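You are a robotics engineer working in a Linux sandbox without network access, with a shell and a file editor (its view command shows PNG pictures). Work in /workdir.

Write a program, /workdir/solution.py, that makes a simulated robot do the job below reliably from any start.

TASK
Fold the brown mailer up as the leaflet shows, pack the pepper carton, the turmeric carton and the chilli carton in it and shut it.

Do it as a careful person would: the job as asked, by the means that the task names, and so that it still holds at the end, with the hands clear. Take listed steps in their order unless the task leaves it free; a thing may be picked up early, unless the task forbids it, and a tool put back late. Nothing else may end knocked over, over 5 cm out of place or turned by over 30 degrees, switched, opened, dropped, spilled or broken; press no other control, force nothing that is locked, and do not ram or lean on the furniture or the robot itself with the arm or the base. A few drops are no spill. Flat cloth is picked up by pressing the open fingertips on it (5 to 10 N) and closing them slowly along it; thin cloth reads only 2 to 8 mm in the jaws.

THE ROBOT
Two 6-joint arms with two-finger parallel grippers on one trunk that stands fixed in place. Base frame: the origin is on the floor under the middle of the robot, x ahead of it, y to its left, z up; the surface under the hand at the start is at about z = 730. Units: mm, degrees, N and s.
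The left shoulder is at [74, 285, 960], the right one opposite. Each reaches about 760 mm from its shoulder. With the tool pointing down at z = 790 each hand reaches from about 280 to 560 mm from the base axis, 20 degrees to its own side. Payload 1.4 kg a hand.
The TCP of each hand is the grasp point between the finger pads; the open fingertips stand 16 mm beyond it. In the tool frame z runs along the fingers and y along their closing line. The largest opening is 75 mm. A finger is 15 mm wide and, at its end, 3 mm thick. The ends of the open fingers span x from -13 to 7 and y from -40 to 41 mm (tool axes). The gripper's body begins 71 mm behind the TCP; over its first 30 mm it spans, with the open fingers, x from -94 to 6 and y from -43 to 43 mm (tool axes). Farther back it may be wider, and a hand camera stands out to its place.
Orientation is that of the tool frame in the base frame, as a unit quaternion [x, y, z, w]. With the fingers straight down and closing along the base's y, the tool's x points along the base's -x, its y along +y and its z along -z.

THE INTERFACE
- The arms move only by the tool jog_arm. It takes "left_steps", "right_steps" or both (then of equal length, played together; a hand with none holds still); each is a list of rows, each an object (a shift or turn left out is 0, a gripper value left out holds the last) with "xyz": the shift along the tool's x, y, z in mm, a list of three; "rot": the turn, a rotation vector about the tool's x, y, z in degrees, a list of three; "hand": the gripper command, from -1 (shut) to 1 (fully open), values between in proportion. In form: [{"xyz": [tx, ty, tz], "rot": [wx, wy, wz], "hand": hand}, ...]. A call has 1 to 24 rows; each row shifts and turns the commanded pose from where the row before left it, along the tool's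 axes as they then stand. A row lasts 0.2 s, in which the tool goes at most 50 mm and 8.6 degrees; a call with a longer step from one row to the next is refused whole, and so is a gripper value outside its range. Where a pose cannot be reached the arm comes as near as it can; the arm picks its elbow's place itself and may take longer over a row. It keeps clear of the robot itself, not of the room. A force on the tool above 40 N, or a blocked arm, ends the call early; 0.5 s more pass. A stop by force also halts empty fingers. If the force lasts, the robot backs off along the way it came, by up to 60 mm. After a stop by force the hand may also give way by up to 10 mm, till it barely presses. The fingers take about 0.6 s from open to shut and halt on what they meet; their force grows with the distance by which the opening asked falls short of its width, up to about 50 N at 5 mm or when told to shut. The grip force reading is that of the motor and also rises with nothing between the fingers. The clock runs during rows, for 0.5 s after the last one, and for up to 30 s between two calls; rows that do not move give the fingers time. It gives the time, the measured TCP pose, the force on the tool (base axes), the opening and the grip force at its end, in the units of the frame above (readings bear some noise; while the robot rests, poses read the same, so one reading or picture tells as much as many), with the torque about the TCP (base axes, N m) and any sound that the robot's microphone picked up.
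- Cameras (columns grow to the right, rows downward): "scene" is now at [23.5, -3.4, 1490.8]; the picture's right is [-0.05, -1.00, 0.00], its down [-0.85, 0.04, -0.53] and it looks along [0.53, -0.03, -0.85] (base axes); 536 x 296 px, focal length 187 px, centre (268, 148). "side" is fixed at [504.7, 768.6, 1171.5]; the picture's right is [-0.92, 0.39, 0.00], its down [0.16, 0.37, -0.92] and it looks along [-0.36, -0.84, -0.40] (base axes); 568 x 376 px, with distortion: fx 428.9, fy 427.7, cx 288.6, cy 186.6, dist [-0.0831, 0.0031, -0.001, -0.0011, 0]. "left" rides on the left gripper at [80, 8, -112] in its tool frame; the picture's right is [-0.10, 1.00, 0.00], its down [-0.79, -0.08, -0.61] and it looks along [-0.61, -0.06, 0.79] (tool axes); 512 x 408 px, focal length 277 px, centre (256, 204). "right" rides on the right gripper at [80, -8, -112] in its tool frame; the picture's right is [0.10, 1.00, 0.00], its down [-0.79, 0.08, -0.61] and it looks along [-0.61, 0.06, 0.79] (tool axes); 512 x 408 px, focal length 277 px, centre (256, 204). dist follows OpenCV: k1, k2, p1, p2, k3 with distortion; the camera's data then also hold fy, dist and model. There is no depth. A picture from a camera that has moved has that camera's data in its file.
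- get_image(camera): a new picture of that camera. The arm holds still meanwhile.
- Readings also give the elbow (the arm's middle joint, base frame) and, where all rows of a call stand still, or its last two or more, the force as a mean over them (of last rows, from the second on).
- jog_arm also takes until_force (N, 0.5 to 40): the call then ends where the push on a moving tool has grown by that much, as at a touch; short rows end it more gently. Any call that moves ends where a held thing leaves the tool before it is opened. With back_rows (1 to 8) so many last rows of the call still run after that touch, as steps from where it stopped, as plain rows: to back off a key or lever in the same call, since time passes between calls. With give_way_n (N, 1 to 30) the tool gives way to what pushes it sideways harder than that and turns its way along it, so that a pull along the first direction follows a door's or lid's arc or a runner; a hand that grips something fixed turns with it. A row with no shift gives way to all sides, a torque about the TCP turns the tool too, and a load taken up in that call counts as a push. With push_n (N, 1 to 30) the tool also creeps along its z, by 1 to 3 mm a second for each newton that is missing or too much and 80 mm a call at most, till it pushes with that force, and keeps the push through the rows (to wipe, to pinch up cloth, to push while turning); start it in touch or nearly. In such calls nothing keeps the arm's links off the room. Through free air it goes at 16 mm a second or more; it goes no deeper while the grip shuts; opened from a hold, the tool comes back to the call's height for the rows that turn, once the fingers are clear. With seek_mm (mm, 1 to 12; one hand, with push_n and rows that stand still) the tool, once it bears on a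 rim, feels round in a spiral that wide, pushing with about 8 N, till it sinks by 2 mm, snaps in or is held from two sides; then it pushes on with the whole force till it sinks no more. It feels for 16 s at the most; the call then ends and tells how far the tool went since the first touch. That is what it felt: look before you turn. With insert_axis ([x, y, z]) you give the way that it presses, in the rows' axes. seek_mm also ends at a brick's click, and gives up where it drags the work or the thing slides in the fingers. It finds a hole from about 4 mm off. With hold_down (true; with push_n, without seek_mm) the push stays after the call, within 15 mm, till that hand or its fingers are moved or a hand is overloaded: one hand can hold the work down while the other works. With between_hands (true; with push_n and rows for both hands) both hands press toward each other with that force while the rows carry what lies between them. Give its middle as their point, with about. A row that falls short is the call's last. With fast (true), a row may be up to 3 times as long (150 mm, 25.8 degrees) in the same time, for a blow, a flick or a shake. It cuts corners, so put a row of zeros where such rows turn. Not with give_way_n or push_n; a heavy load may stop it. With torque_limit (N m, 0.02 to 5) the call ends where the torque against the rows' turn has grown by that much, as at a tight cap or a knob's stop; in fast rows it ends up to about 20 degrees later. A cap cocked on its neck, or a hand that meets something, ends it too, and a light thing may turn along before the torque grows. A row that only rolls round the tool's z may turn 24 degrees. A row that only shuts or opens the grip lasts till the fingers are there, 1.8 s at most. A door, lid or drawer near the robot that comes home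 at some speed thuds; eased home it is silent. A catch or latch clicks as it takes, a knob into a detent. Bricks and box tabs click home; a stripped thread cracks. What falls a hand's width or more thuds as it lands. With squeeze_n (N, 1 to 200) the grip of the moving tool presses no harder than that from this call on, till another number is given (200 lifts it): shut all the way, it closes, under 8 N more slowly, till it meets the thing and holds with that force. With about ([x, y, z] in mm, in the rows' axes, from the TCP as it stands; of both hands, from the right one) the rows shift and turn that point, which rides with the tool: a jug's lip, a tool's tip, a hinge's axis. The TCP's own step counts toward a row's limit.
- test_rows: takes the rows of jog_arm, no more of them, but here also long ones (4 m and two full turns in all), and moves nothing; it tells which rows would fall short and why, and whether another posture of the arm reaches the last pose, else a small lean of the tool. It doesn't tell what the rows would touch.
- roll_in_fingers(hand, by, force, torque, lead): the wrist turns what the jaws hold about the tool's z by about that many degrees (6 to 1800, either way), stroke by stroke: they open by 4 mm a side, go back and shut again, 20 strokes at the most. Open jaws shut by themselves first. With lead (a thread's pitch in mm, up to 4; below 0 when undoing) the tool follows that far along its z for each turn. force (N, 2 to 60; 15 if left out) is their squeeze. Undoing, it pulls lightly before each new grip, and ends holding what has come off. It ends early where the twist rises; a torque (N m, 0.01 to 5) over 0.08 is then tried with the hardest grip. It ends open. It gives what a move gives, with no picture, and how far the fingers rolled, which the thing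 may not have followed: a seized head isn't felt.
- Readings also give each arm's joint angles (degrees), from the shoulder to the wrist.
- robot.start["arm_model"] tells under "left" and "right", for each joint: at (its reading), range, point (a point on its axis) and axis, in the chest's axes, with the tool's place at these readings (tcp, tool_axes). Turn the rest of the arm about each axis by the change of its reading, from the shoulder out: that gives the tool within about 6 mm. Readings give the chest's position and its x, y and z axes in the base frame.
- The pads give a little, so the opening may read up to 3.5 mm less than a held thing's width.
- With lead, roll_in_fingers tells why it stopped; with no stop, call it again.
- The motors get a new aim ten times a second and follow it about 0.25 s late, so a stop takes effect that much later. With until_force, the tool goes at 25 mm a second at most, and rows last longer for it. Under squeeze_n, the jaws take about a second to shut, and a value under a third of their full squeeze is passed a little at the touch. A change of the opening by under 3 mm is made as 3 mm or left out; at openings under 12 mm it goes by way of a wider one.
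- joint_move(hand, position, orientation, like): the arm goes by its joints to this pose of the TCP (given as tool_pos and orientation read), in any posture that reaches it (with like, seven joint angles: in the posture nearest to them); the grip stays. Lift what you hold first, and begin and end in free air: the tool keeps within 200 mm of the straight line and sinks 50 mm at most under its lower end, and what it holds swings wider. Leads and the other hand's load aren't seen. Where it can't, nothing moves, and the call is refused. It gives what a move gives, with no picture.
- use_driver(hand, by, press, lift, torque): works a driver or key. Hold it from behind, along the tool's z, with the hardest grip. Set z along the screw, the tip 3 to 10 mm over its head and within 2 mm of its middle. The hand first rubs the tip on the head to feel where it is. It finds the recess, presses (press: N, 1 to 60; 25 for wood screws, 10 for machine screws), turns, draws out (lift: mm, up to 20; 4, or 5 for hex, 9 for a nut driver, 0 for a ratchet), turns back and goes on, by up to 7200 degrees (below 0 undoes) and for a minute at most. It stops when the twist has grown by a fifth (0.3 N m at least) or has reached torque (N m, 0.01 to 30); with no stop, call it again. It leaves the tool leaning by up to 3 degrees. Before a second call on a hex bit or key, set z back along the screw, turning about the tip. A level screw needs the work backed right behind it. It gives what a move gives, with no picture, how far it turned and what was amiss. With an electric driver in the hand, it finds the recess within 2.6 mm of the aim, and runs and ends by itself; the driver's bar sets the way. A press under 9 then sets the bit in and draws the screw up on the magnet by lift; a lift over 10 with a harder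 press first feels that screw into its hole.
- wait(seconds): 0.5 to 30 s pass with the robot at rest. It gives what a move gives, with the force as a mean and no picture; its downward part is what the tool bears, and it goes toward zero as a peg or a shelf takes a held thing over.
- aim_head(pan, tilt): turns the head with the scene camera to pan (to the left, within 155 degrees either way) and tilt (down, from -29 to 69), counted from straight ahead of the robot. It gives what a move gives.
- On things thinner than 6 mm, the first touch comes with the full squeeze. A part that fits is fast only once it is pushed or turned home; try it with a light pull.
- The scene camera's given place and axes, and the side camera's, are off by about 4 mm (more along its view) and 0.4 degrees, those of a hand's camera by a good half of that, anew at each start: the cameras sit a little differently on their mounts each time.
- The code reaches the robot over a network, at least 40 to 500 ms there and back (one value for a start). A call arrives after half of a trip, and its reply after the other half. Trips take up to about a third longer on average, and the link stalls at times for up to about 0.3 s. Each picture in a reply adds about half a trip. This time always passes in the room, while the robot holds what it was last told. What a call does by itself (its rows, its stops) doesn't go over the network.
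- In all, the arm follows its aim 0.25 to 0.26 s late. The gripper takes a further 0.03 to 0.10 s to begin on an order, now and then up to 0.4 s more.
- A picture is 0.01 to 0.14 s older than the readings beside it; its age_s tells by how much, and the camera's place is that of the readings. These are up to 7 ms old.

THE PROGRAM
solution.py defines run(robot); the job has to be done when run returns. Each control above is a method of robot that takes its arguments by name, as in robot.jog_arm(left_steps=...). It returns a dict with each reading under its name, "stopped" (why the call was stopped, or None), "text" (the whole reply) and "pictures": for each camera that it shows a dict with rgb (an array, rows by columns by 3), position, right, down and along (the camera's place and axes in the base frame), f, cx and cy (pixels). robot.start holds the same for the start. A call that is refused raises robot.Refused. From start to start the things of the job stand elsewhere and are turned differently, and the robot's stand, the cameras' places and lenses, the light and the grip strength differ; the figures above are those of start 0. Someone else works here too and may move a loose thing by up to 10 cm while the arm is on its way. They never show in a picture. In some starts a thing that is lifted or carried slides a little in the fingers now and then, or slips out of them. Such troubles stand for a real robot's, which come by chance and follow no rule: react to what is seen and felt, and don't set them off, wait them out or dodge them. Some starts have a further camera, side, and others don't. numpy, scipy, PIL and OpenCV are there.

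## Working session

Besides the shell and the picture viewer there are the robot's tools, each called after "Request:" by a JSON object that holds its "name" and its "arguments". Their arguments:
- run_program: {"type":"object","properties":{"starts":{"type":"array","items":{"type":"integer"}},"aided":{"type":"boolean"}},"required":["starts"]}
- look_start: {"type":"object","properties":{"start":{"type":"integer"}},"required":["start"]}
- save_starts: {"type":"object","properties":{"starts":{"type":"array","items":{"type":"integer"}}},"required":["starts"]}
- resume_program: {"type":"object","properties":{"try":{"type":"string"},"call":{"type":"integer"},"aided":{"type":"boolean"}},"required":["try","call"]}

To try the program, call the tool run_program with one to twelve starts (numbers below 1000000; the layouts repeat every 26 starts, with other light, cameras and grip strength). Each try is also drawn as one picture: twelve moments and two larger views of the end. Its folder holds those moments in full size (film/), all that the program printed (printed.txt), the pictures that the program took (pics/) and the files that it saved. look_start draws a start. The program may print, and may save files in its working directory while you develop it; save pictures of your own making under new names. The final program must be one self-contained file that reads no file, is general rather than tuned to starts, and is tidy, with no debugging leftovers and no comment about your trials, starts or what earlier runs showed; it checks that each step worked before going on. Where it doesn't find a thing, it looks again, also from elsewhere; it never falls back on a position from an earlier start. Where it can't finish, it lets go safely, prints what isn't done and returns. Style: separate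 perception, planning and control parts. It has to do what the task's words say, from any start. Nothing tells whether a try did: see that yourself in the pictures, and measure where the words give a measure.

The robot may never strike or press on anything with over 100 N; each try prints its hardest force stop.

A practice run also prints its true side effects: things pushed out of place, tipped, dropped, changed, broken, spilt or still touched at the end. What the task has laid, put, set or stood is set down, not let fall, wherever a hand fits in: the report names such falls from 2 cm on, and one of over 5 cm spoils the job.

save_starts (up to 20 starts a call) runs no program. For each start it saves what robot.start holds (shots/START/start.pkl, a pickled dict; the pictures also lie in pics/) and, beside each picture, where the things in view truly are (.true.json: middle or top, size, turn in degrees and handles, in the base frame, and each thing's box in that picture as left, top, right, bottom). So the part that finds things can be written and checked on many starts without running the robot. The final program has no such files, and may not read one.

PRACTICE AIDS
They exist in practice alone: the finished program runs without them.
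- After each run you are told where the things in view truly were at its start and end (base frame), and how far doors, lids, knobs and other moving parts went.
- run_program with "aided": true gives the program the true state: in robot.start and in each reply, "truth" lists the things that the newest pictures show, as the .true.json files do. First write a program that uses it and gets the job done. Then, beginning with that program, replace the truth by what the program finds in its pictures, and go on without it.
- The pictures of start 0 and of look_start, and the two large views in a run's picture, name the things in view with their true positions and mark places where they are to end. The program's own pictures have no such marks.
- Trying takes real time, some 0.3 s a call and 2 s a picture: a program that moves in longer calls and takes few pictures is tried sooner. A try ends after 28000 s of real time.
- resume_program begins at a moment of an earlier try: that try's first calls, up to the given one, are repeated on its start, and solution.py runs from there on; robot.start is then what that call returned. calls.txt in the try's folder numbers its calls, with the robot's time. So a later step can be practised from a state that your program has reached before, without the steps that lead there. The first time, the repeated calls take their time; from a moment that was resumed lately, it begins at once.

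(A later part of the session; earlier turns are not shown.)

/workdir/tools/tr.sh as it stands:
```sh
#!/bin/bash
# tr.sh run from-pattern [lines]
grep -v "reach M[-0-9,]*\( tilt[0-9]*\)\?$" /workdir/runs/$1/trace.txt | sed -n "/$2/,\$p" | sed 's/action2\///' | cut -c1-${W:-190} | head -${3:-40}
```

```bash
cd /workdir; W=170 tools/tr.sh 035_start7 . 30; W=170 tools/tr.sh 036_start1 look 3
```

```text
#60 108s == lifting the lid
#61 112s pinch_wall/reach M361,-49,-88 fearL=-6 fearR=-6 front=75
#62 115s lift_lid/pinch_wall M358,-52,-89 front=90 |l [ 42 -47  39] F[ 2 -3  2] w1
#63 117s lift_lid M359,-50,-88 tilt10 outerL=7 bearL=4 |r [101 148   4] F[ 0  5 -3] w0 |l [ 49 -46  47] F[-1 -2  2] w1
#64 119s lift_lid M361,-46,-87 tilt4 outerL=1 front=75 wingR=2 |l [ 41 -46  80] F[-0  0 -2] w30
#65 125s press/reach M360,-44,-87 tilt3 bearL=1
#66 127s lift_lid/press M361,-45,-86 back=5 wingR=10 |l [ 72 -11  -4] F[ 5  1 14] w0
#67 127s look0 r 0.86 0.1s dM[ 4.7 -0.1  0.1] fearL=-7:+7
#69 135s lift_lid M355,-48,-89 bearL=-1 back=47 lid=4 wingR=22 |r [149 136  41] F[-2 -6  1] w0
#70 136s withdraw/shift M353,-44,-89 |l [95 -6 39] F[-1  1 -3] w0
#73 140s look1 rl 0.81 2.1s dM[ 3.7  1.4 -0.7] fearL=-7:+6 fearR=-6:+5 back?=46:+1 lid?=4:-6 wingR=22:-1
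#73 140s == folding the back wall up
#75 149s fold_back/press M353,-44,-89 |l [168  -5  -3] F[ 5 -3 25] w54
#76 153s fold_back M353,-45,-89 back=130 lid=2 |r [53 -0 58] F[-0  5 -2] w0
#77 156s fold_back M353,-45,-89 bearL=-18 front=30 back=152 lid=26 bearR=-17 wingR=16 |r [ 53 -18  23] F[ 5 -1 22] w0
#79 164s fold_back M354,-46,-89 fearL=-4 bearL=-26 front=26 back=160 lid=15 bearR=-26 |r [134  78  46] F[-0 -4  2] w0
#80 166s withdraw/shift M353,-43,-89 |l [193   0  38] F[-1  1 -1] w54
#81 170s go_to_view/reach M353,-43,-89 front=50 lid=9
#83 170s look2 rl 0.82 3.1s dM[ 3.4  1.4 -0.2] bearL=-26:-0 fearR=-7:+6 front=50:-1 back?=160:-68 lid=9:+3 bearR=-26:+1 wingR=16:+0
#83 170s == folding the ears in
#132 298s look0 rl 0.77 5.1s dM[ 2.  -1.2 -0.4] front=75:+14 fearL=85:+6 outerR=52:+1 topR=38:-19~6 back?=70:+0 lid?=-0:-0 innerR=68:+20~6 wingR=63:-1
```

```bash
cd /workdir && for r in 028 029 030 031; do echo == $r; grep -n "back=" runs/${r}_start1/printed.txt | sed 's/|.*//' | awk '{s=$1" "$3" "$4; for(i=5;i<=NF;i++) if($i ~ /^(back|lid)=/) s=s" "$i; printf "%s; ", s}' | cut -c1-1100; echo; done; grep -n -B3 -A8 "back'\] < " old/x_ops.py | head -40
```

```text
== 028
2:#4 under M375,8,-90 back=59; 4:#6 shut 5.8 back=60; 17:#24 trouble M196,175,-103 back=69; 

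== 029
2:#4 under M376,7,-90 back=58; 4:#6 shut 5.8 back=59; 

== 030
2:#3 lid held back=69 lid=23; 23:#30 down15 M354,-8,-93 back=70 lid=98; 25:#33 shut M344,-12,-91 back=71 lid=105; 

== 031
2:#3 wall M379,6,-90 back=60; 13:#19 w90 M364,6,-90 back=71; 32:#48 t118 M369,6,-88 back=70 lid=51; 

107-        self.press(self.hand(LEFT, lean=(40, -6), camera=-140), 66, -8)
108-        self.stroke(RIGHT, [key((78, 149, 12), (54, -4), 12, 5, 28), key((54, 143, 28), (54, -2), 25, 8, 44), key((52, 128, 56), (53, 2), 38, 12, 40)], speed=60, tag='b40')
109-        self.shot('side')
110:        if not self.mock and self.spy.angles()['back'] < 15:
111-            raise Trouble('not under')
112-        fold = lambda r, a, push, lean, back, lid: Key(at(r, a, push, lean=lean), {'back': back, 'lid': lid})
113-        rise = [key((52, 104, 76), (52, 6), 52, 16, 28), fold(78, 66, 2, (50, 10), 62, 12), fold(76, 85, 2.2, (46, 12), 80, 14), fold(75, 105, 2.5, (40, 10), 100, 10)]
114-        self.stroke(RIGHT, rise + [fold(74, 114, 2.5, (36, 8), 110, 6)], speed=70, tag='b110')
115-        self.stroke(RIGHT, [fold(76, 85, 0, (46, 12), 80, 0), fold(78, 62, 0, (50, 10), 62, 0), key((52, 110, 50), (52, 6), 58, 0, 25)], speed=120, tag='rest')
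116-        flap = self.hand(LEFT, lean=(40, -8), camera=-140)
117-        self.move({LEFT: [flap(78, -14, 14, tip=LOWEST), flap(130, -10, 12, tip=LOWEST), flap(130, -10, 1, force=(0, 0, -15), tip=LOWEST)]}, speed=70)
118-        self.say('flap', flap)
```

```bash
cd /workdir && ls && wc -l src/*.py && cat tools/mk.sh && ls runs 2>/dev/null | tail -5
```

```text
old
pics
runs
shots
solution.py
src
start0
tools
v
   210 src/arms.py
    58 src/blank.py
    97 src/cartons.py
   439 src/job.py
   148 src/kin.py
     9 src/main.py
   123 src/pic.py
    89 src/route.py
    71 src/solid.py
   156 src/stage.py
   170 src/strokes.py
   349 src/track.py
    82 src/world.py
   181 src/x_dev.py
  2182 total
#!/bin/bash
# mk.sh: final program.  mk.sh dev [STOP] [run:call ...]: with the practice wrapper
cd /workdir
parts="src/kin.py src/blank.py src/solid.py src/arms.py src/world.py src/pic.py src/track.py src/cartons.py src/route.py src/stage.py src/strokes.py src/job.py"
if [ "$1" = dev ]; then
python3 - "${@:2}" > /tmp/x_head.py <<'Q'
import sys,glob,pickle,zlib
stop=sys.argv[1] if len(sys.argv)>1 and sys.argv[1]!='-' else ''
S=[]
for a in sys.argv[2:]:
    r,c=a.split(':'); S.append(pickle.load(open(glob.glob(f'/workdir/runs/{r}/cp_{int(c):03d}.pkl')[0],'rb')))
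print(f'\nEXPERIMENT=None\nSTOP={stop!r}\nRESUME={zlib.compress(pickle.dumps(S)).hex() if S else ""!r}')
Q
cat $parts /tmp/x_head.py src/x_dev.py $EXP > solution.py
else cat $parts src/main.py > solution.py; fi
python3 -c "import ast;ast.parse(open('/workdir/solution.py').read())"; date
034_start10
034_start6
034_start7
035_start7
036_start1
```

```bash
cd /workdir && cat src/job.py
```

```text
class Worker:
    """The moves and looks that all steps are made of."""
    FLAT_VIEWS = [((62, 40, 0), (8, -12), -60, 310), ((95, 40, 0), (5, -14), 0, 270), ((62, 40, 0), (20, 10), -90, 240),
                  ((62, 40, 0), (45, -5), -90, 260), ((62, 40, 0), (12, -33), -96, 250), ((62, 40, 0), (35, 0), -140, 260),
                  ((62, 40, 0), (32, 0), 0, 250)]
    BOX_VIEWS = [((40, 15, 45), (14, -20), -55, 300), ((30, 15, 45), (42, -8), -20, 290), ((35, 15, 45), (16, -36), -96, 290),
                 ((45, 15, 45), (45, -8), -90, 290)]
    HIGH_VIEW = ((60, 10, 0), (10, -14), -55, 420)

    def __init__(self, robot):
        self.robot, self.world, self.driver = robot, World(), Driver(robot)
        self.arms, self.move = self.driver.arms, self.driver.move
        self.eyes, self.strokes = Eyes(robot, self.arms, self.world), Strokes(self.world)
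        self.router, self.stager = Router(self.arms, self.world), Stager(self.arms, self.world)
        self.holder = self.carried = None

    def reach(self, goals):
        goals = {side: self.arms[side].nearest(goal) for side, goal in goals.items()}
        try:
            moves = self.router.plan(goals)
        except NoWay:
            if len(goals) < 2:
                raise
            self.reach({RIGHT: self.stager.at_rest(RIGHT)})
            moves = self.router.plan(goals)
        for paths in moves:
            self.driver.play(paths)
            for side in paths:
                self.arms[side].aim = goals[side]

    def stroke(self, side, keys, speed=60.0, rest=0):
        self.eyes.tracker.loosen(**{crease: 9.0 for key in keys for crease in key.angles})
        self.move({side: [key.aim for key in keys]}, speed, rest)
        for key in keys:
            self.world.angles.update(key.angles)

    def press(self, side, aim, others=None):
        """One hand presses the card down, while the other may go to its place."""
        self.reach({side: aim.backed(20), **(others or {})})
        self.move({side: [aim.backed(3), aim]}, 45)

    def shift(self, side, shifts, through=()):
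        """Moves a hand by the first of these shifts that it reaches."""
        arm = self.arms[side]
        aims = [(through[-1] if through else arm.aim).moved(shift) for shift in shifts]
        self.move({side: [*through, next((aim for aim in aims if arm.margin(aim) > 1), aims[-1])]}, 110)

    def withdraw(self, side, way, through=()):
        """Draws a hand back along its fingers, or more upwards where it has to."""
        along = (through[-1] if through else self.arms[side].aim).R[:, 2]
        self.shift(side, [part * way * unit(lift * Z - along) for part in (1, 0.6, 0.3) for lift in (0, 1, 9)], through)

    def let_go(self, side, opening=30.0):
        arm = self.arms[side]
        self.holder = None if self.holder == side else self.holder
        self.withdraw(side, 50, [arm.aim.backed(0), arm.aim.backed(0).opened(max(opening, arm.aim.opening))])

    def go_to_view(self, view, sides, frame=None):
        """Brings these hands to a viewpoint, and tells which of them got there."""
        frame = level(*self.world.mailer[:2, 3], -90, BOARD_Z) if frame is None else frame
        frame[0, 3] = max(frame[0, 3], 300)
        goals = {side: self.stager.viewpoint(side, frame, *view) for side in sides}
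        for some in [sides] + [[side] for side in sides if len(sides) > 1]:
            try:
                self.reach({side: goals[side] for side in some})
                return some
            except NoWay:
                continue
        return []

    def free_hands(self):
        return [side for side in self.arms if side != self.holder]

    def views(self):
        return self.BOX_VIEWS if self.world.angles['back'] > 30 else self.FLAT_VIEWS[:4]

    def look(self, shift=6.0, turn=3.0, views=None):
        """Looks at the mailer with the free hands, from more viewpoints where the first ones do not bear the model out."""
        tracker, pictures = self.eyes.tracker, []
        tracker.loosen(shift, turn, **dict.fromkeys(CREASES, 1.5))
        for view in views or self.views():
            pictures = pictures[-2:] + [self.eyes.picture(side) for side in self.go_to_view(view, self.free_hands())]
            if len(pictures) > 1:
                if tracker.update(pictures):
                    return pictures
                tracker.loosen(6, 3)
                if tracker.update(pictures, far=True):
                    return pictures
        raise Trouble('the mailer is not where it was')

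    def calibrate(self, views):
        """Looks at the resting mailer from several postures, to learn where the hands truly are."""
        pictures = []
        for view in views:
            taken = [self.eyes.picture(side) for side in self.go_to_view(view, self.free_hands())]
            pictures += [picture for picture in taken if self.eyes.tracker.update([picture])]
        if len({picture.arm.side for picture in pictures}) < 2:
            raise Trouble('the hands do not see the mailer')
        return pictures

    def survey(self):
        """Finds the mailer from the head, with the hands out of the way."""
        self.reach({side: self.stager.aside(side) for side in self.arms})
        for pan, tilt in ((0, 58), (-20, 50), (20, 66)):
            self.robot.aim_head(pan=pan, tilt=tilt)
            scene = self.eyes.picture()
            if (self.eyes.find_blank if self.world.angles['back'] < 30 else self.eyes.find_mailer)(scene):
                return scene
        raise Trouble('the mailer is not found')

    def recover(self):
        """Frees the hands and finds the mailer again, from high above it or from the head."""
        for ask_head in (False, True, True):
            try:
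                self.clear_hands()
                if ask_head:
                    self.survey()
                self.look(12, 6, [self.HIGH_VIEW])
                return self.look(3, 2)
            except Trouble as trouble:
                print(f'While looking again: {trouble}.')
        raise Failure('finding the mailer again')

    def clear_hands(self):
        """Sets down what is carried, lets go and lifts both hands over all that may stand on the board."""
        if self.carried:
            (side, aim), self.carried = self.carried, None
            if self.arms[side].width > 34:
                self.reach({side: aim.moved(72 * Z)})
                self.move({side: aim}, 60)
        for side in sorted(self.arms, key=lambda side: side == self.holder):
            arm = self.arms[side]
            if self.stager.room(side, arm.aim, self.world.obstacles()) < 25 or arm.aim.point[2] < BOARD_Z + 70:
                self.let_go(side, 45 if side == self.holder or arm.width > 0.6 else 0)
        for side, arm in self.arms.items():
            if (rise := BOARD_Z + 200 - arm.aim.point[2]) > 10:
                self.shift(side, [part * rise * Z for part in (1, 0.7, 0.4, 0)])

    def give_up(self):
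        try:
            self.clear_hands()
        except (Trouble, self.robot.Refused) as trouble:
            print(f'The hands are not clear: {trouble}.')

    def ensure(self, what, done, action, tries=3):
        """Acts until the pictures show that a step is done."""
        for _ in range(tries):
            if done():
                return
            try:
                action()
            except Trouble as trouble:
                print(f'While {what}: {trouble}.')
                self.recover()
        if not done():
            raise Failure(what)


class Job(Worker):
    """The steps of the leaflet, in their order."""
    LID_SLOPE, TUCK_SLOPE = 94.0, 118.0

    def work(self):
        angles = self.world.angles
        self.get_ready()
        self.ensure('folding the front wall up', lambda: angles['front'] > 55, self.fold_front)
        self.ensure('lifting the lid', lambda: angles['back'] > 35, self.lift_lid)
        self.ensure('folding the back wall up', lambda: angles['back'] > 74, self.fold_back)
        for side in (LEFT, RIGHT):
            self.ensure('folding the ears in', lambda: not self.open_ears(side), lambda: self.fold_ears(side))
        for side in (RIGHT, LEFT):
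            self.ensure('rolling the side walls in', lambda: self.world.locked(side), lambda: self.roll_side(side), 4)
        for name in CartonFinder.COLOURS:
            self.ensure(f'packing the {name} carton', lambda: self.world.in_box(name), lambda: self.pack(name), 5)
        self.ensure('shutting the lid', self.is_shut, self.shut_lid)

    def get_ready(self):
        self.ensure('looking for the blank', lambda: self.eyes.tracker.knows_arms(), self.first_look)

    def first_look(self):
        pictures = [self.survey()]
        pictures += [picture for side in self.arms if self.eyes.tracker.update([picture := self.eyes.picture(side)])]
        self.eyes.find_cartons(pictures + self.calibrate(self.FLAT_VIEWS[:2]))

    def lay_blank(self, goal):
        def placed():
            D = inv(goal) @ self.world.mailer
            return abs(D[0, 3] - D[1, 3]) < 7 and np.hypot(*D[:2, 3]) < 15 and abs(heading(D)) < 4

        self.ensure('clearing the board', lambda: not self.stager.in_the_way(goal), lambda: self.clear_way(goal), 8)
        self.ensure('laying the blank straight', placed, lambda: self.drag(goal), 8)

    def clear_way(self, goal):
        name = self.stager.in_the_way(goal)[0]
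        side = self.stager.nearer_hand(name)
        self.pull_carton(side, name, self.stager.free_spot(side, name, self.stager.taken_ground(goal)))

    def drag(self, goal):
        end, ways = self.stager.drag(goal)
        self.reach({side: way[0].moved(21 * Z) for side, way in ways.items()})
        pulls = {}
        for side, way in ways.items():
            lead = way[-1].point - way[-2].point
            way.append(way[-1].moved(0.6 * lead + 7 * lead / max(np.linalg.norm(lead), 0.7)))
            pulls[side] = [way[0].moved(2 * Z)] + [replace(aim, force=-11 * Z) for aim in way]
        self.move(pulls, 45, rest=2)
        self.move({side: way[-2].moved(25 * Z) for side, way in ways.items()}, 100)
        self.world.mailer = end
        self.look(8, 4)

    def fold_front(self):
        self.lay_blank(self.stager.work_place(at_edge=True))
        if not self.eyes.tracker.knows_arms(closely=True):
            self.calibrate(self.FLAT_VIEWS[1:])
        under, over, away = self.strokes.front_wall()
        self.press(LEFT, self.strokes.press(LEFT, -10, 24, (30, 15), -44), {RIGHT: under[0].aim})
        self.stroke(RIGHT, under[1:], 40)
        self.stroke(RIGHT, over, rest=1)
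        self.stroke(RIGHT, away, 100)
        self.withdraw(LEFT, 40)
        self.look()

    def pinch_wall(self, side, u, lean, others=None):
        grip = self.strokes.wall_grip(side, u, lean)
        slack = 52 * np.cos(np.radians(self.world.angles['front']))
        around = grip.moved(-slack / 2 * self.world.mailer[:3, 1]).opened(30 + abs(slack))
        self.reach({side: around.backed(48), **(others or {})})
        self.holder = side
        self.move({side: [around, grip]}, rest=2)
        return grip

    def hold_wall(self, side):
        """Pinches the front wall, sets the mailer on its work place and holds it down there."""
        if self.holder == side:
            return
        if self.holder:
            self.let_go(self.holder)
        self.pinch_wall(side, 56, 36)
        place = self.stager.work_place()
        held = self.strokes.wall_grip(side, 56, 36, place)
        self.move({side: [held, replace(held, force=-8 * Z)]}, 40)
        self.world.mailer, self.world.angles['front'] = place, 90.0
        self.look()

    def square_up(self):
        """Brings the mailer back to its work place if it has strayed."""
        off = inv(self.stager.work_place()) @ self.world.mailer
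        if np.hypot(*off[:2, 3]) > 55 or abs(heading(off)) > 6:
            self.hold_wall(LEFT)
            self.let_go(LEFT)
            self.eyes.tracker.loosen(front=9)
            self.look()

    def lift_lid(self):
        """Tips the blank to get a finger under the lid, and gives the back wall its first fold."""
        self.square_up()
        strokes = self.strokes
        beside = [strokes.under_lid(*point).aim for point in ((142, 150, 22), (138, 150, 7), (100, 150, 6))]
        grip = self.pinch_wall(LEFT, 40, 15, {RIGHT: beside[0]})
        self.move({LEFT: [strokes.tipped(grip, LEFT, 10)] * 2, RIGHT: beside[1:]})
        self.move({LEFT: [grip, grip.opened(30), grip.opened(30).moved(44 * Z)]})
        self.holder = None
        self.press(LEFT, strokes.press(LEFT, 66, -8, (40, -6), -140))
        self.world.angles.update(back=5, lid=1, wingR=10)
        self.eyes.tracker.loosen(5, 2, back=2, lid=2, wingR=2.9)
        self.eyes.tracker.update([self.eyes.picture(RIGHT)])
        self.stroke(RIGHT, strokes.lid_lift(), 80)
        self.withdraw(LEFT, 50)
        self.look(8, 4)

    def fold_back(self):
        self.square_up()
        rise, over, away = self.strokes.back_wall()
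        self.press(LEFT, self.strokes.flap_press(LEFT), {RIGHT: rise[0].aim})
        self.stroke(RIGHT, rise[1:], 80)
        self.stroke(RIGHT, over, 40)
        self.driver.wait(4)
        self.stroke(RIGHT, away, 100)
        self.withdraw(LEFT, 50)
        self.world.angles.update(front=64, bearL=-15, bearR=-15)
        self.eyes.tracker.loosen(front=9, bearL=9, bearR=9)
        self.look(10, 5)

    def open_ears(self, side):
        return [wall for wall in ('back', 'front') if self.world.angles[wall[0] + 'ear' + SUFFIX[side]] < 72]

    def fold_ears(self, side):
        self.hold_wall(-side)
        for wall in self.open_ears(side):
            keys, away = self.strokes.ear(side, wall)
            self.reach({side: keys[0].aim.backed(35)})
            self.stroke(side, keys, 70, rest=2)
            self.stroke(side, away, 100)
        self.look(3, 2)

    def roll_side(self, side):
        if self.holder != -side:
            self.hold_wall(-side)
        if side == RIGHT and self.world.angles['back'] < 84:
            keys = self.strokes.raise_back()
            self.reach({side: keys[0].aim})
            self.stroke(side, keys[1:], 70)
        held, (under, roll, shut) = self.arms[-side].aim, self.strokes.side_wall(side)
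        self.reach({side: under[0]})
        self.move({side: under[1:] + [roll[0].aim, roll[1].aim], -side: [self.strokes.tipped(held, -side, 8)] * 2 + [held.backed(0), held]}, 50)
        self.stroke(side, roll[2:], 70)
        self.stroke(side, shut, 40, rest=3)
        self.let_go(-side)
        self.shift(-side, [side * way * Y + 10 * Z for way in (110, 80, 55)])
        self.holder = side
        self.driver.sounds()
        for tilt in (13, 18, 23, 28):
            self.move({side: self.strokes.wall_clamp(side, tilt, force=(2, 0, -10))}, rest=1)
            if 'click' in self.driver.sounds():
                break
        clamp = self.strokes.wall_clamp
        self.move({side: [clamp(side, tilt, 27, u=81), clamp(side, 0, 27)] + [clamp(side), clamp(side, force=(0, 0, -5))] * (side == RIGHT)}, 80)
        if side == LEFT:
            self.let_go(side)
        self.look(8, 4)

    def see_carton(self, side, name):
        """Looks for a carton with one hand from where it is, then from above its last place, then from the head."""
        if self.eyes.find_cartons([self.eyes.picture(side)], [name]).get(name, 99) < 3:
            return
        if name in self.world.cartons:
            place = self.world.cartons[name][:2, 3]
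            for lean in (-15, -40, 15):
                if self.go_to_view(((0, 0, 10), (0, lean), -90, 290), [side], self.stager.facing(side, place)):
                    if self.eyes.find_cartons([self.eyes.picture(side)], [name]).get(name, 99) < 6:
                        return
        self.world.cartons.pop(name, None)
        self.eyes.find_cartons([self.survey()] + [self.eyes.picture(side) for side in self.arms], [name])
        if name not in self.world.cartons:
            raise Trouble(f'the {name} carton is not found')

    def pull_carton(self, side, name, goal):
        """Draws a carton over the board with a fingertip on its top."""
        first, last = self.stager.carton_pull(side, name, goal)
        self.reach({side: first.opened(60).backed(55), -side: self.stager.at_rest(-side)})
        expected = self.world.cartons[name][:3, 3].copy()
        self.see_carton(side, name)
        if np.linalg.norm(self.world.cartons[name][:3, 3] - expected) > 30:
            return
        first, last = self.stager.carton_pull(side, name, goal)
        self.reach({side: first.backed(28)})
        self.move({side: [first.moved(3 * Z), replace(first, force=-6 * Z)]}, 40)
        self.move({side: replace(last, force=-6 * Z + 2 * unit(last.point - first.point))}, 90, rest=1)
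        self.move({side: [last.moved(15 * Z), last.opened(60).backed(55)]}, 120)
        self.world.cartons[name][:2, 3] = goal
        self.see_carton(side, name)

    def take_carton(self, name):
        """Grips a carton across its width, after drawing it to where that can be done. Gives the hand and its lean."""
        if name not in self.world.cartons:
            self.see_carton(RIGHT, name)
        for _ in range(6):
            side = self.stager.nearer_hand(name)
            self.reach({-side: self.stager.at_rest(-side)})
            if not (grip := self.stager.carton_grip(side, name)):
                self.pull_carton(side, name, self.stager.free_spot(side, name))
                continue
            self.reach({side: grip[1].moved(45 * Z)})
            self.see_carton(side, name)
            if (grip := self.stager.carton_grip(side, name)) and np.linalg.norm(grip[1].point + 45 * Z - self.arms[side].aim.point) < 25:
                lean, aim = grip
                self.reach({side: aim.moved(25 * Z)})
                self.move({side: [aim, aim.opened(30)]}, rest=2)
                if abs(self.arms[side].width - 38.5) > 3:
                    raise Trouble(f'the {name} carton is not between the fingers')
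                return side, lean
        raise Trouble(f'the {name} carton cannot be taken')

    def pack(self, name):
        side, lean = self.take_carton(name)
        taken, (over, down, home) = self.arms[side].aim, self.stager.carton_place(side, lean)
        del self.world.cartons[name]
        self.carried = side, taken
        self.move({side: taken.moved(72 * Z)}, 100)
        self.reach({side: over})
        self.move({side: [down.moved(15 * Z), down, home]}, 60, rest=1)
        self.carried = None
        self.move({side: home.opened(45)}, rest=2)
        self.withdraw(side, 70)
        self.world.cartons[name] = self.stager.held_carton(home, lean)
        if name not in self.eyes.find_cartons(self.look(3, 2)):
            del self.world.cartons[name]

    def is_shut(self):
        return self.world.angles['back'] + self.world.angles['lid'] > 172

    def take_lid(self, side):
        strokes, angles = self.strokes, self.world.angles
        slope = angles['back'] + angles['lid']
        grip = replace(strokes.lid_grip(side, slope, 60), R=strokes.lid_grip(side, max(slope, 72)).R)
        self.reach({side: grip.backed(90), -side: self.stager.at_rest(-side)})
        self.holder = side
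        self.move({side: [grip, strokes.lid_grip(side, max(slope, 76), 12), strokes.lid_grip(side, max(slope, 78))]}, 70, rest=2)
        self.tilt_lid(self.LID_SLOPE)

    def tilt_lid(self, slope):
        self.world.mailer = self.stager.work_place()
        self.stroke(self.holder, [Key(self.strokes.lid_grip(self.holder, slope), {'lid': slope - self.world.angles['back']})], 50)

    def release_lid(self, side, slope):
        self.move({side: self.strokes.lid_release(side, slope)}, 70)
        wing = 'wing' + SUFFIX[side]
        self.world.angles[wing] = min(self.world.angles[wing], 98)

    def fold_wing(self, side):
        self.look()
        slope = self.world.angles['back'] + self.world.angles['lid']
        keys = self.strokes.wing(side, slope)
        self.reach({side: keys[0].aim.backed(30)})
        self.stroke(side, keys[:4], 70)
        self.stroke(side, keys[4:], 50, rest=2)
        return slope

    def shut_lid(self):
        strokes = self.strokes
        self.take_lid(LEFT)
        slope = self.fold_wing(RIGHT)
        self.release_lid(LEFT, slope)
        self.holder = RIGHT
        self.release_lid(LEFT, self.fold_wing(LEFT))
        self.tilt_lid(self.TUCK_SLOPE)
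        self.look()
        slope = self.world.angles['back'] + self.world.angles['lid']
        self.reach({LEFT: strokes.tuck(LEFT, slope, -35, 44).aim})
        self.stroke(LEFT, [strokes.tuck(LEFT, slope, tuck, 44, push=push) for tuck, push in ((0, 0), (35, 2), (65, 3), (95, 4.5), (112, 5))])
        self.stroke(LEFT, [strokes.tuck(LEFT, slope, 113, 36)], rest=2)
        self.release_lid(RIGHT, slope)
        self.holder = None
        self.stroke(LEFT, [strokes.tuck(LEFT, slope, 113, 36, lean, inward=2) for slope, lean in ((132, 12), (144, 22), (157, 30))], 40)
        self.stroke(LEFT, [strokes.lid_top(LEFT, *key) for key in ((159, 36, 10, 2), (165, 50, 0, 2), (180, 50, -5, 6))], 40, rest=2)
        self.withdraw(LEFT, 60)
        self.look(8, 4)
```

```bash
cd /workdir && cat src/strokes.py src/stage.py
```

```text
@dataclass
class Key:
    """An aim of the working hand, and the crease angles to expect when it is there."""
    aim: Aim
    angles: dict = field(default_factory=dict)


def polar(hand, hinge, out):
    """Aims about a level crease: radius, fold angle and the push that the crease needs."""
    hinge, out = np.array([*hinge, 0.0]), np.array([*out, 0.0])

    def at(radius, angle, push=0.0, **style):
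        c, s = np.cos(np.radians(angle)), np.sin(np.radians(angle))
        return hand(*(hinge + radius * (c * out + s * Z)), force=push * (c * Z - s * out), **style)
    return at


class Strokes:
    """The ways of the fingers for each fold, laid out on the mailer as it was last seen.

    Card springs back to a little over half of its fold, so each crease is folded almost flat to leave it square."""

    def __init__(self, world):
        self.world = world

    def hand(self, side, **style):
        return Hand(self.world.mailer, side, **style)

    def press(self, side, u, v, lean, camera):
        return self.hand(side, lean=lean, camera=camera, tip=LOWEST)(u, v, 1, force=(0, 0, -15))

    def flap_press(self, side):
        """Both fingertips, wide apart, on a side flap: they keep the blank from turning."""
        return self.hand(side, lean=(40, 0), camera=0, tip=(7, 0, 16), opening=54)(160, 0, 1, force=(0, 0, -22))

    def wall_grip(self, side, u, lean, frame=None):
        """The front wall between the fingers."""
        return Hand(self.world.mailer if frame is None else frame, side, (lean, 0), 0, (0, 0, 0))(u, -46, 37)

    def tipped(self, aim, side, angle):
        """An aim that rides with the mailer as this is tipped over its bottom edge on one side."""
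        T = turn_about(apply(self.world.mailer, [side * 85, 0, 0]), self.world.mailer[:3, 1], side * angle)
        return replace(aim, point=apply(T, aim.point) + 2 * Z, R=T[:3, :3] @ aim.R, force=np.zeros(3))

    def front_wall(self):
        """Under the corner that overhangs the board; up and over; and back."""
        hand = self.hand(RIGHT, lean=(5, -16), camera=0, tip=(2, 0, 16))
        at = polar(hand, (70, -46), (0, -1))
        fold = lambda *angles: [Key(at(39, angle), {'front': angle}) for angle in angles]
        return ([Key(hand(70, -114, 18)), Key(hand(70, -112, -9)), Key(hand(70, -87, -8))] + fold(10, 32, 55),
                fold(75, 95, 115, 135, 148, 158), fold(140, 115, 90) + [Key(at(45, 60), {'front': 88})])

    def behind_back(self, radius, angle, push, lean, back, lid=0):
        at = polar(self.hand(RIGHT, camera=-90, tip=(4, 0, 16)), (52, 46), (0, 1))
        return Key(at(radius, angle, push, lean=lean), {'back': back, 'lid': lid})

    def under_lid(self, u, v, z, lean=(54, -4), back=0, lid=0, wing=0):
        return Key(self.hand(RIGHT, lean=lean, camera=-90, tip=(4, 0, 16))(u, v, z), {'back': back, 'lid': lid, 'wingR': wing})

    def lid_lift(self):
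        """From under the wing up to past square, back, and out to the right."""
        under, behind = self.under_lid, self.behind_back
        return [under(78, 149, 11, (54, -4), 12, 5, 28), under(54, 143, 26, (54, -2), 25, 8, 44), under(52, 128, 56, (53, 2), 38, 12, 40),
                under(52, 104, 76, (52, 6), 52, 16, 28), *self.back_rise(), behind(74, 114, 2.5, (36, 8), 110, 6), behind(76, 85, 0, (46, 12), 80),
                behind(78, 62, 0, (50, 10), 62), under(52, 114, 42, (52, 6), 53, 0, 23), under(150, 136, 40, (52, 2), 53, 0, 23)]

    def back_rise(self):
        behind = self.behind_back
        return [behind(78, 66, 2, (50, 10), 62, 12), behind(76, 85, 2.2, (46, 12), 80, 14), behind(75, 105, 2.5, (40, 10), 100, 10)]

    def back_wall(self):
        """In behind the back wall and up; over until the lid lies on the base; and away."""
        under, behind, back = self.under_lid, self.behind_back, self.world.angles['back']
        way_in = [under(150, 136, 40, (52, 2), back, 0, 23), behind(78, min(back - 20, 50), 0, (52, 6), back)]
        over = [behind(60, 143, 4, (20, 3), 140, 6), behind(48, 156, 6, (14, 0), 152), behind(47, 161, 6, (12, 0), 158, -5)]
        away = [behind(48, 140, 0, (24, 5), 135), behind(46, 110, 0, (42, 10), 108), behind(44, 85, 0, (48, 14), 88), behind(44, 60, 0, (48, 14), 88),
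                under(135, 78, 45, (48, 14), 88, 0, 18)]
        return way_in + self.back_rise() + [behind(72, 125, 3, (30, 6), 120, 8)], over, away

    def raise_back(self):
        """In behind the back wall from the right, up till it stands square, and out again."""
        back, wing = self.world.angles['back'], self.world.angles['wingR']
        outside, behind = self.under_lid(150, 96, 20, (52, 10), back, 0, wing), self.behind_back
        return [outside, behind(50, 22, 0, (52, 10), back), behind(46, 55, 0, (48, 14), 66), behind(44, 86, 3, (48, 14), 92),
                behind(44, 55, 0, (48, 14), 84), self.under_lid(140, 82, 40, (48, 14), 84, 0, wing)]

    def ear(self, side, wall):
        """A fingertip's way round an ear's crease, and away. The back wall gives as its ear is pressed onto it."""
        rest, ear, keys = self.world.angles[wall], wall[0] + 'ear', []
        if wall == 'front':
            v, table = -73, [(-45, rest, 34, (28, -3), 0), (0, rest, 36, (32, -3), 0), (45, rest, 38, (38, 0), 0), (90, rest, 40, (38, 0), 0),
                             (130, rest, 41, (34, 0), -10), (168, rest, 39, (32, 0), -20)]
        else:
            v, table = 70, [(min(self.world.angles[ear + SUFFIX[side]] - 28, -45), rest, 29, (42, 8), -90), (0, rest + 2, 29, (44, 4), -90), (45, 84, 29, (50, -14), -92),
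                            (90, 78, 29, (44, -38), -96), (125, 66, 29, (8, -46), -96), (158, 54, 29, (6, -46), -96)]
        for angle, tilt, radius, lean, camera in table:
            frame = panel_frames({wall: tilt, ear + 'R': angle})[ear + 'R']
            aim = self.hand(side, lean=lean, camera=camera)(*apply(frame, [83 + radius, v, -4]), force=frame[:3, 2] * max(angle, 0) / 70)
            keys.append(Key(aim, {wall: tilt, ear + SUFFIX[side]: max(angle, 0)}))
        return keys, [keys[4], Key(keys[4].aim.backed(60), {wall: rest if wall == 'front' else 68, ear + SUFFIX[side]: 90})]

    def side_wall(self, side):
        """The inner finger's way under a side flap, up and over; then both fingers close on the double wall."""
        hand, S = self.hand(side, camera=-90, lean=(45, -10)), SUFFIX[side]

        def key(outer, over, lean, opening=0.0):
            frame = panel_frames({'outerR': outer, 'topR': over / 2, 'innerR': over / 2})['innerR']
            aim = hand(*apply(frame, [178, -6, -2]), force=frame[:3, 2] * min(over, 80) / 35, lean=lean, opening=opening, tip=(0, opening / 2 + 1, 16))
            return Key(aim, {'outer' + S: outer, 'top' + S: over / 2, 'inner' + S: over / 2})

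        under = [hand(228, -10, 24), hand(214, -10, 7), hand(180, -8, 7)]
        roll = [key(8, 6, (45, -10)), key(22, 20, (45, -14)), key(45, 41, (42, -20)), key(68, 60, (34, -26), 20), key(85, 80, (24, -28), 50),
                key(86, 110, (20, -28), 50)]
        shut = [Key(hand(79, -6, 27, lean=(10, -28), opening=26)), Key(self.wall_clamp(side, 0, 22, u=81)),
                Key(self.wall_clamp(side), {'outer' + S: 90, 'top' + S: 82, 'inner' + S: 98})]
        return under, roll, shut

    def wall_clamp(self, side, tilt=0, opening=0, force=(0, 0, 0), u=83):
        """A side wall between the fingers; tilted inwards they press its foot home."""
        return self.hand(side, camera=-90, lean=(-tilt, -28))(u, -6, 26, opening=opening, force=force)

    def wall_top(self, side, force=0):
        """The shut fingertips across the top of a side wall."""
        return self.hand(side, camera=0, lean=(0, -12), tip=(-1, 0, 16))(83, -10, 54, force=(0, 0, -force))

    def lid_frame(self, slope, back=None):
        """The frame of the lid's crease: u along it, z along the lid and v out of its outer face."""
        back = np.radians(self.world.angles['back'] if back is None else back)
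        return self.world.mailer @ pose(rot(X, slope - 90), [0, 46 + 52 * np.cos(back), 52 * np.sin(back)])

    def lid_hand(self, side, slope):
        return Hand(self.lid_frame(slope), side, lean=(70, 0), camera=0)

    def lid_grip(self, side, slope, opening=0.0):
        """The lid between the fingers, from its side."""
        return self.lid_hand(side, slope)(59, 0, 29, opening=opening)

    def lid_release(self, side, slope):
        """The front finger gives way to the wing as it springs back, and the hand draws off sideways."""
        hand = self.lid_hand(side, slope)
        wide, out = hand(59, 2, 29, tip=(0, -28, 16), opening=56), hand.frame[:3, 1]
        return [hand(59, 0, 29), wide, wide.backed(45).moved(4 * out), wide.backed(75).moved(8 * out)]

    def wing(self, side, slope):
        """The back finger's way round a wing's crease; it ends with the wing squeezed flat onto the lid."""
        hand, wing = self.lid_hand(side, slope), 'wing' + SUFFIX[side]

        def key(angle, radius, opening):
            c, s = np.cos(np.radians(angle)), np.sin(np.radians(angle))
            push = max(angle, 0) / 55 * (opening > 30)
            return Key(hand(77 + radius * c + 2 * s, 2 * c - radius * s, 44 - max(angle - 90, 0) / 7, force=(-push * s, -push * c, 0),
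                            tip=(0, opening / 2 + 1, 16), opening=opening), {wing: max(angle, 0)})

        return [key(-40, 32, 50), key(0, 32, 50), key(45, 32, 52), key(90, 32, 56), key(125, 31, 52), key(150, 27, 34), key(165, 22, 16),
                Key(self.lid_grip(side, slope), {wing: 172})]

    def tuck(self, side, slope, tuck, opening, lean=0, push=0.0, inward=0.0):
        """The front finger on the tuck's outer face, with the other finger behind the lid."""
        lid, c, s = self.lid_frame(slope), np.cos(np.radians(tuck)), np.sin(np.radians(tuck))
        point = apply(lid, [0, 2 * c - 33 * s, 90 - inward + 33 * c + 2 * s])
        hand = Hand(pose(self.world.mailer[:3, :3] @ rot(X, lean), point), side, (25, 0), 0, (7, opening / 2 + 1, 16), opening)
        return Key(replace(hand(12, 0, 0), force=-push * lid[:3, :3] @ [0, c, s]), {'lid': slope - self.world.angles['back'], 'tuck': max(tuck, 0)})

    def lid_top(self, side, slope, opening, lean, force):
        """The back finger on the lid's outer face."""
        frame = pose(self.world.mailer[:3, :3] @ rot(X, lean), apply(self.lid_frame(slope), [0, 1.5, 58]))
        aim = Hand(frame, side, (25, 0), 0, (7, -opening / 2 - 1, 16), opening)(12, 0, 0)
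        return Key(replace(aim, force=-force * Z), {'lid': slope - self.world.angles['back'], 'tuck': 92})


def way_between(first, last, count):
    """Poses along a straight, evenly turning way over the board."""
    turn = wrap(heading(last) - heading(first))
    return [pose(rot(Z, turn * t) @ first[:3, :3], first[:3, 3] + (last - first)[:3, 3] * t) for t in np.linspace(0, 1, count)]


class Stager:
    """Picks places on the board, and how the hands stand there so that they keep clear of things and of the robot."""
    TIPS = 6
    BEST_PLACE, OVERHANG = np.array([382.0, 4.0]), 16.0
    LANES = np.array([(u, v, 0) for u in range(100, 201, 20) for v in range(110, 191, 20)]
                     + [(s * u, v, 0) for s in (-1, 1) for u in range(190, 271, 20) for v in range(-45, 26, 14)])

    def __init__(self, arms, world):
        self.arms, self.world = arms, world

    def room(self, side, aim, things):
        """The least clearance of an arm at an aim, its joints' limits included."""
        arm = self.arms[side]
        q = arm.solve(replace(aim, force=np.zeros(3)))
        margin = arm.kin.margin(q)
        if margin < -10:
            return 1.5 * margin
        solids = arm.solids(q, aim.opening)
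        beads, sizes = solids.beads()
        each = solids.distances(things).min(1, initial=99)
        each[:self.TIPS] += 5
        floor = (self.world.headroom(beads) - sizes)[solids.owner >= self.TIPS].min() + 4
        return min(1.5 * margin, floor, (PLATFORM.distances(beads) - sizes).min() - 8, each.min())

    def gap(self, aims):
        """How far the arms are apart at these aims."""
        right, left = (self.arms[side].solids(self.arms[side].solve(aims[side]), aims[side].opening) for side in (RIGHT, LEFT))
        beads, sizes = left.beads()
        return (right.distances(beads) - sizes).min()

    def work_place(self, at_edge=False):
        """Where the mailer faces the robot; at the edge, the right corner of its flat front wall overhangs the board."""
        board, corner = self.world.board, apply(level(0, 0, -90, 0), [70, -87, 0])
        spots = np.mgrid[-400:401, :1 if at_edge else 28:3, :1].reshape(3, -1).T - (BOARD[1] / 2 + self.OVERHANG) * Y
        spots = (apply(board, spots) - corner)[:, :2]
        return level(*spots[np.argmin((spots - self.BEST_PLACE) ** 2 @ [3, 1])], -90, BOARD_Z + 1)

    def taken_ground(self, goal):
        """Points on the board that the blank passes on its way to a goal, or the fingers as they slide under it there."""
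        points = [self.world.card(frame) for frame in way_between(self.world.mailer, goal, 9)] + [apply(goal, self.LANES)]
        points.append(apply(self.work_place(), self.LANES[self.LANES[:, 1] < 100]))
        return cKDTree(np.concatenate(points)[:, :2])

    def in_the_way(self, goal):
        ground = self.taken_ground(goal)
        return [name for name, T in self.world.cartons.items() if ground.query(apply(T, CARTON_TOP)[:, :2])[0].min() < 14]

    def nearer_hand(self, name):
        return min(self.arms, key=lambda side: np.linalg.norm(self.arms[side].kin.base - self.world.cartons[name][:3, 3]))

    def free_spot(self, side, name, ground=None):
        """A place on the board to which a carton can be drawn straight, and where the hand can take it however it lies."""
        start, base = self.world.cartons[name][:2, 3], self.arms[side].kin.base[:2]
        spots = np.mgrid[200:720:10, -460:461:10].reshape(2, -1).T.astype(float)
        others = [apply(T, CARTON_TOP) for other, T in self.world.cartons.items() if other != name]
        things = cKDTree(np.concatenate([self.world.card()] + others)[:, :2])
        lines = start + (spots - start)[:, None] * np.linspace(0.1, 1, 10)[:, None]
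        length = np.linalg.norm(spots - start, axis=1)
        needs = [self.world.board_margin(spots) - 42, length - 30, things.query(lines)[0].min(1) - min(42, things.query(start)[0] - 4)]
        if ground:
            needs.append(ground.query(spots)[0] - 60)
        wishes = [spots[:, 0] - 320, 515 - np.linalg.norm(spots - base, axis=1), things.query(spots)[0] - 70]
        score = 10 * np.minimum(needs, 0).sum(0) + np.minimum(np.min(wishes, 0), 25) * (0.3 if ground else 1) - 0.06 * length
        return spots[np.argmax(score)]

    def facing(self, side, point):
        """A frame on the board whose v points away from an arm's foot."""
        out = point[:2] - self.arms[side].kin.base[:2]
        return level(*point[:2], np.degrees(np.arctan2(out[1], out[0])) - 90, BOARD_Z)

    def carton_pull(self, side, name, goal):
        """A fingertip on a carton's top, where it lies and at its goal."""
        first, things = self.world.cartons[name][:2, 3], self.world.obstacles(but=name)

        def finger(point, lean, camera):
            aim = Hand(self.facing(side, point), side, lean, camera, LOWEST)(0, 0, CARTON[2])
            room = min(self.room(side, way, things) for way in (aim.moved(-6 * Z), aim.opened(60).backed(55)))
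            return min(room, 14) - 0.05 * np.hypot(*lean) - 0.02 * abs(camera + 90), aim

        leans = [(u, v) for u in (0, -25, 25) for v in range(-60, 41, 10)]
        ends = first, goal + unit(goal - first) * (6 + 0.12 * np.linalg.norm(goal - first))
        pairs = [[max((finger(end, lean, camera) for lean in leans), key=lambda f: f[0]) for end in ends] for camera in (-90, -30, -150, 10)]
        return [aim for _, aim in max(pairs, key=lambda pair: min(pair[0][0], pair[1][0]))]

    def carton_hold(self, side, frame, lean, opening):
        return Hand(frame, side, lean=(0, -lean), camera=-90, opening=opening)(0, -3, -2)

    def carton_grip(self, side, name):
        """How far the hand leans, and its aim, to take a carton across its width; None where there is no room for it."""
        things, options = self.world.obstacles(but=name), []
        for lean in (22, 27, 32, 37):
            for half in (0, 180):
                aim = self.carton_hold(side, self.world.cartons[name] @ pose(rot(Z, half)), lean, 66)
                room = min(self.room(side, aim.moved(z * Z), things) for z in (0, 45))
                options.append((min(room, 12) - 0.1 * abs(lean - 34), lean, aim))
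        room, *grip = max(options, key=lambda option: option[0])
        return grip if room > 4 else None

    def held_carton(self, aim, lean):
        """Where a carton lies that is let go at an aim."""
        T = aim.pose() @ inv(self.carton_hold(RIGHT, np.eye(4), lean, 0).pose())
        return level(*T[:2, 3], heading(T), CartonFinder.MIDDLE)

    def carton_place(self, side, lean):
        """Aims that lower a carton into the mailer beside those in it, and slide it up to them. Near a wall it is tilted."""
        packed = [apply(inv(self.world.mailer), T[:3, 3])[0] for name, T in self.world.cartons.items() if self.world.in_box(name)]
        home = min(max(packed) + 42, 48) if packed else -41
        down = min(home + 10, 54) if packed else home

        def hold(u, lift):
            tilt = np.clip((abs(u) - 32) * 0.6, 0, 13)
            frame = self.world.mailer @ pose(rot(Y, -np.sign(u) * tilt), [u, 6, 8.5 + lift + tilt / 3])
            return self.carton_hold(side, frame, lean, 30)

        return hold(down, 72), hold(down, 2), hold(home, 0)

    def drag(self, goal):
        """The way of the blank in one stroke towards a goal, and of the two fingertips that press on it."""
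        first, turn = self.world.mailer, wrap(heading(goal) - heading(self.world.mailer))
        pivot = pose(p=[0, 60, 0])
        strokes = int(np.ceil(abs(turn) / 50 + 1e-6))
        frames = [F @ inv(pivot) for F in way_between(first @ pivot, goal @ pivot, 6 * strokes + 1)[:7]]
        across = frames[3][1, :3]
        ring = 12 * np.array([(np.cos(a), np.sin(a), 0) for a in np.arange(8) * np.pi / 4])
        things, options = self.world.obstacles(), []
        for v, half, left, camera in product((0, 30, 60, 100, 140), (110, 90, 70), (0, 25, 50), (-70, -40)):
            spots = {s: v * Y + (left - s * half) * across for s in self.arms}
            if any((panel_at(spot + ring) < 0).any() for spot in spots.values()):
                continue
            ways = {s: [Hand(level(*apply(F, spot)[:2], -90, BOARD_Z + 1), s, (7, -6), camera, LOWEST)(0, 0, 1) for F in frames]
                    for s, spot in spots.items()}
            ends = [{s: way[k] for s, way in ways.items()} for k in (0, -1)]
            room = [min(self.room(s, aim, things), self.world.board_margin(aim.point) - 14) for end in ends for s, aim in end.items()]
            room += [self.gap(end) - 18 for end in ends]
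            options.append((min(*room, 12) + 0.06 * half - 0.01 * (v + left) - 0.002 * camera, ways))
        return frames[-1], max(options, key=lambda option: option[0])[1]

    def viewpoint(self, side, frame, spot, lean, camera, distance):
        """An aim at which a spot of a frame lies in the clear upper part of a hand's picture."""
        return Hand(frame, side, lean, camera, np.array([80, -8, -112]) + distance * unit([-0.36, 0.03, 0.93]), 75)(*spot)

    def aside(self, side):
        """A hand out of the head's view of the board."""
        return Hand(level(300, 0, -90, BOARD_Z), side, lean=(10, -10), opening=75)(430, -20, 240)

    def at_rest(self, side):
        """A hand beside the mailer, out of the other's way."""
        return Hand(level(*self.world.mailer[:2, 3], -90, BOARD_Z), side, lean=(20, -10), camera=-60, opening=75)(190, -30, 130)
```

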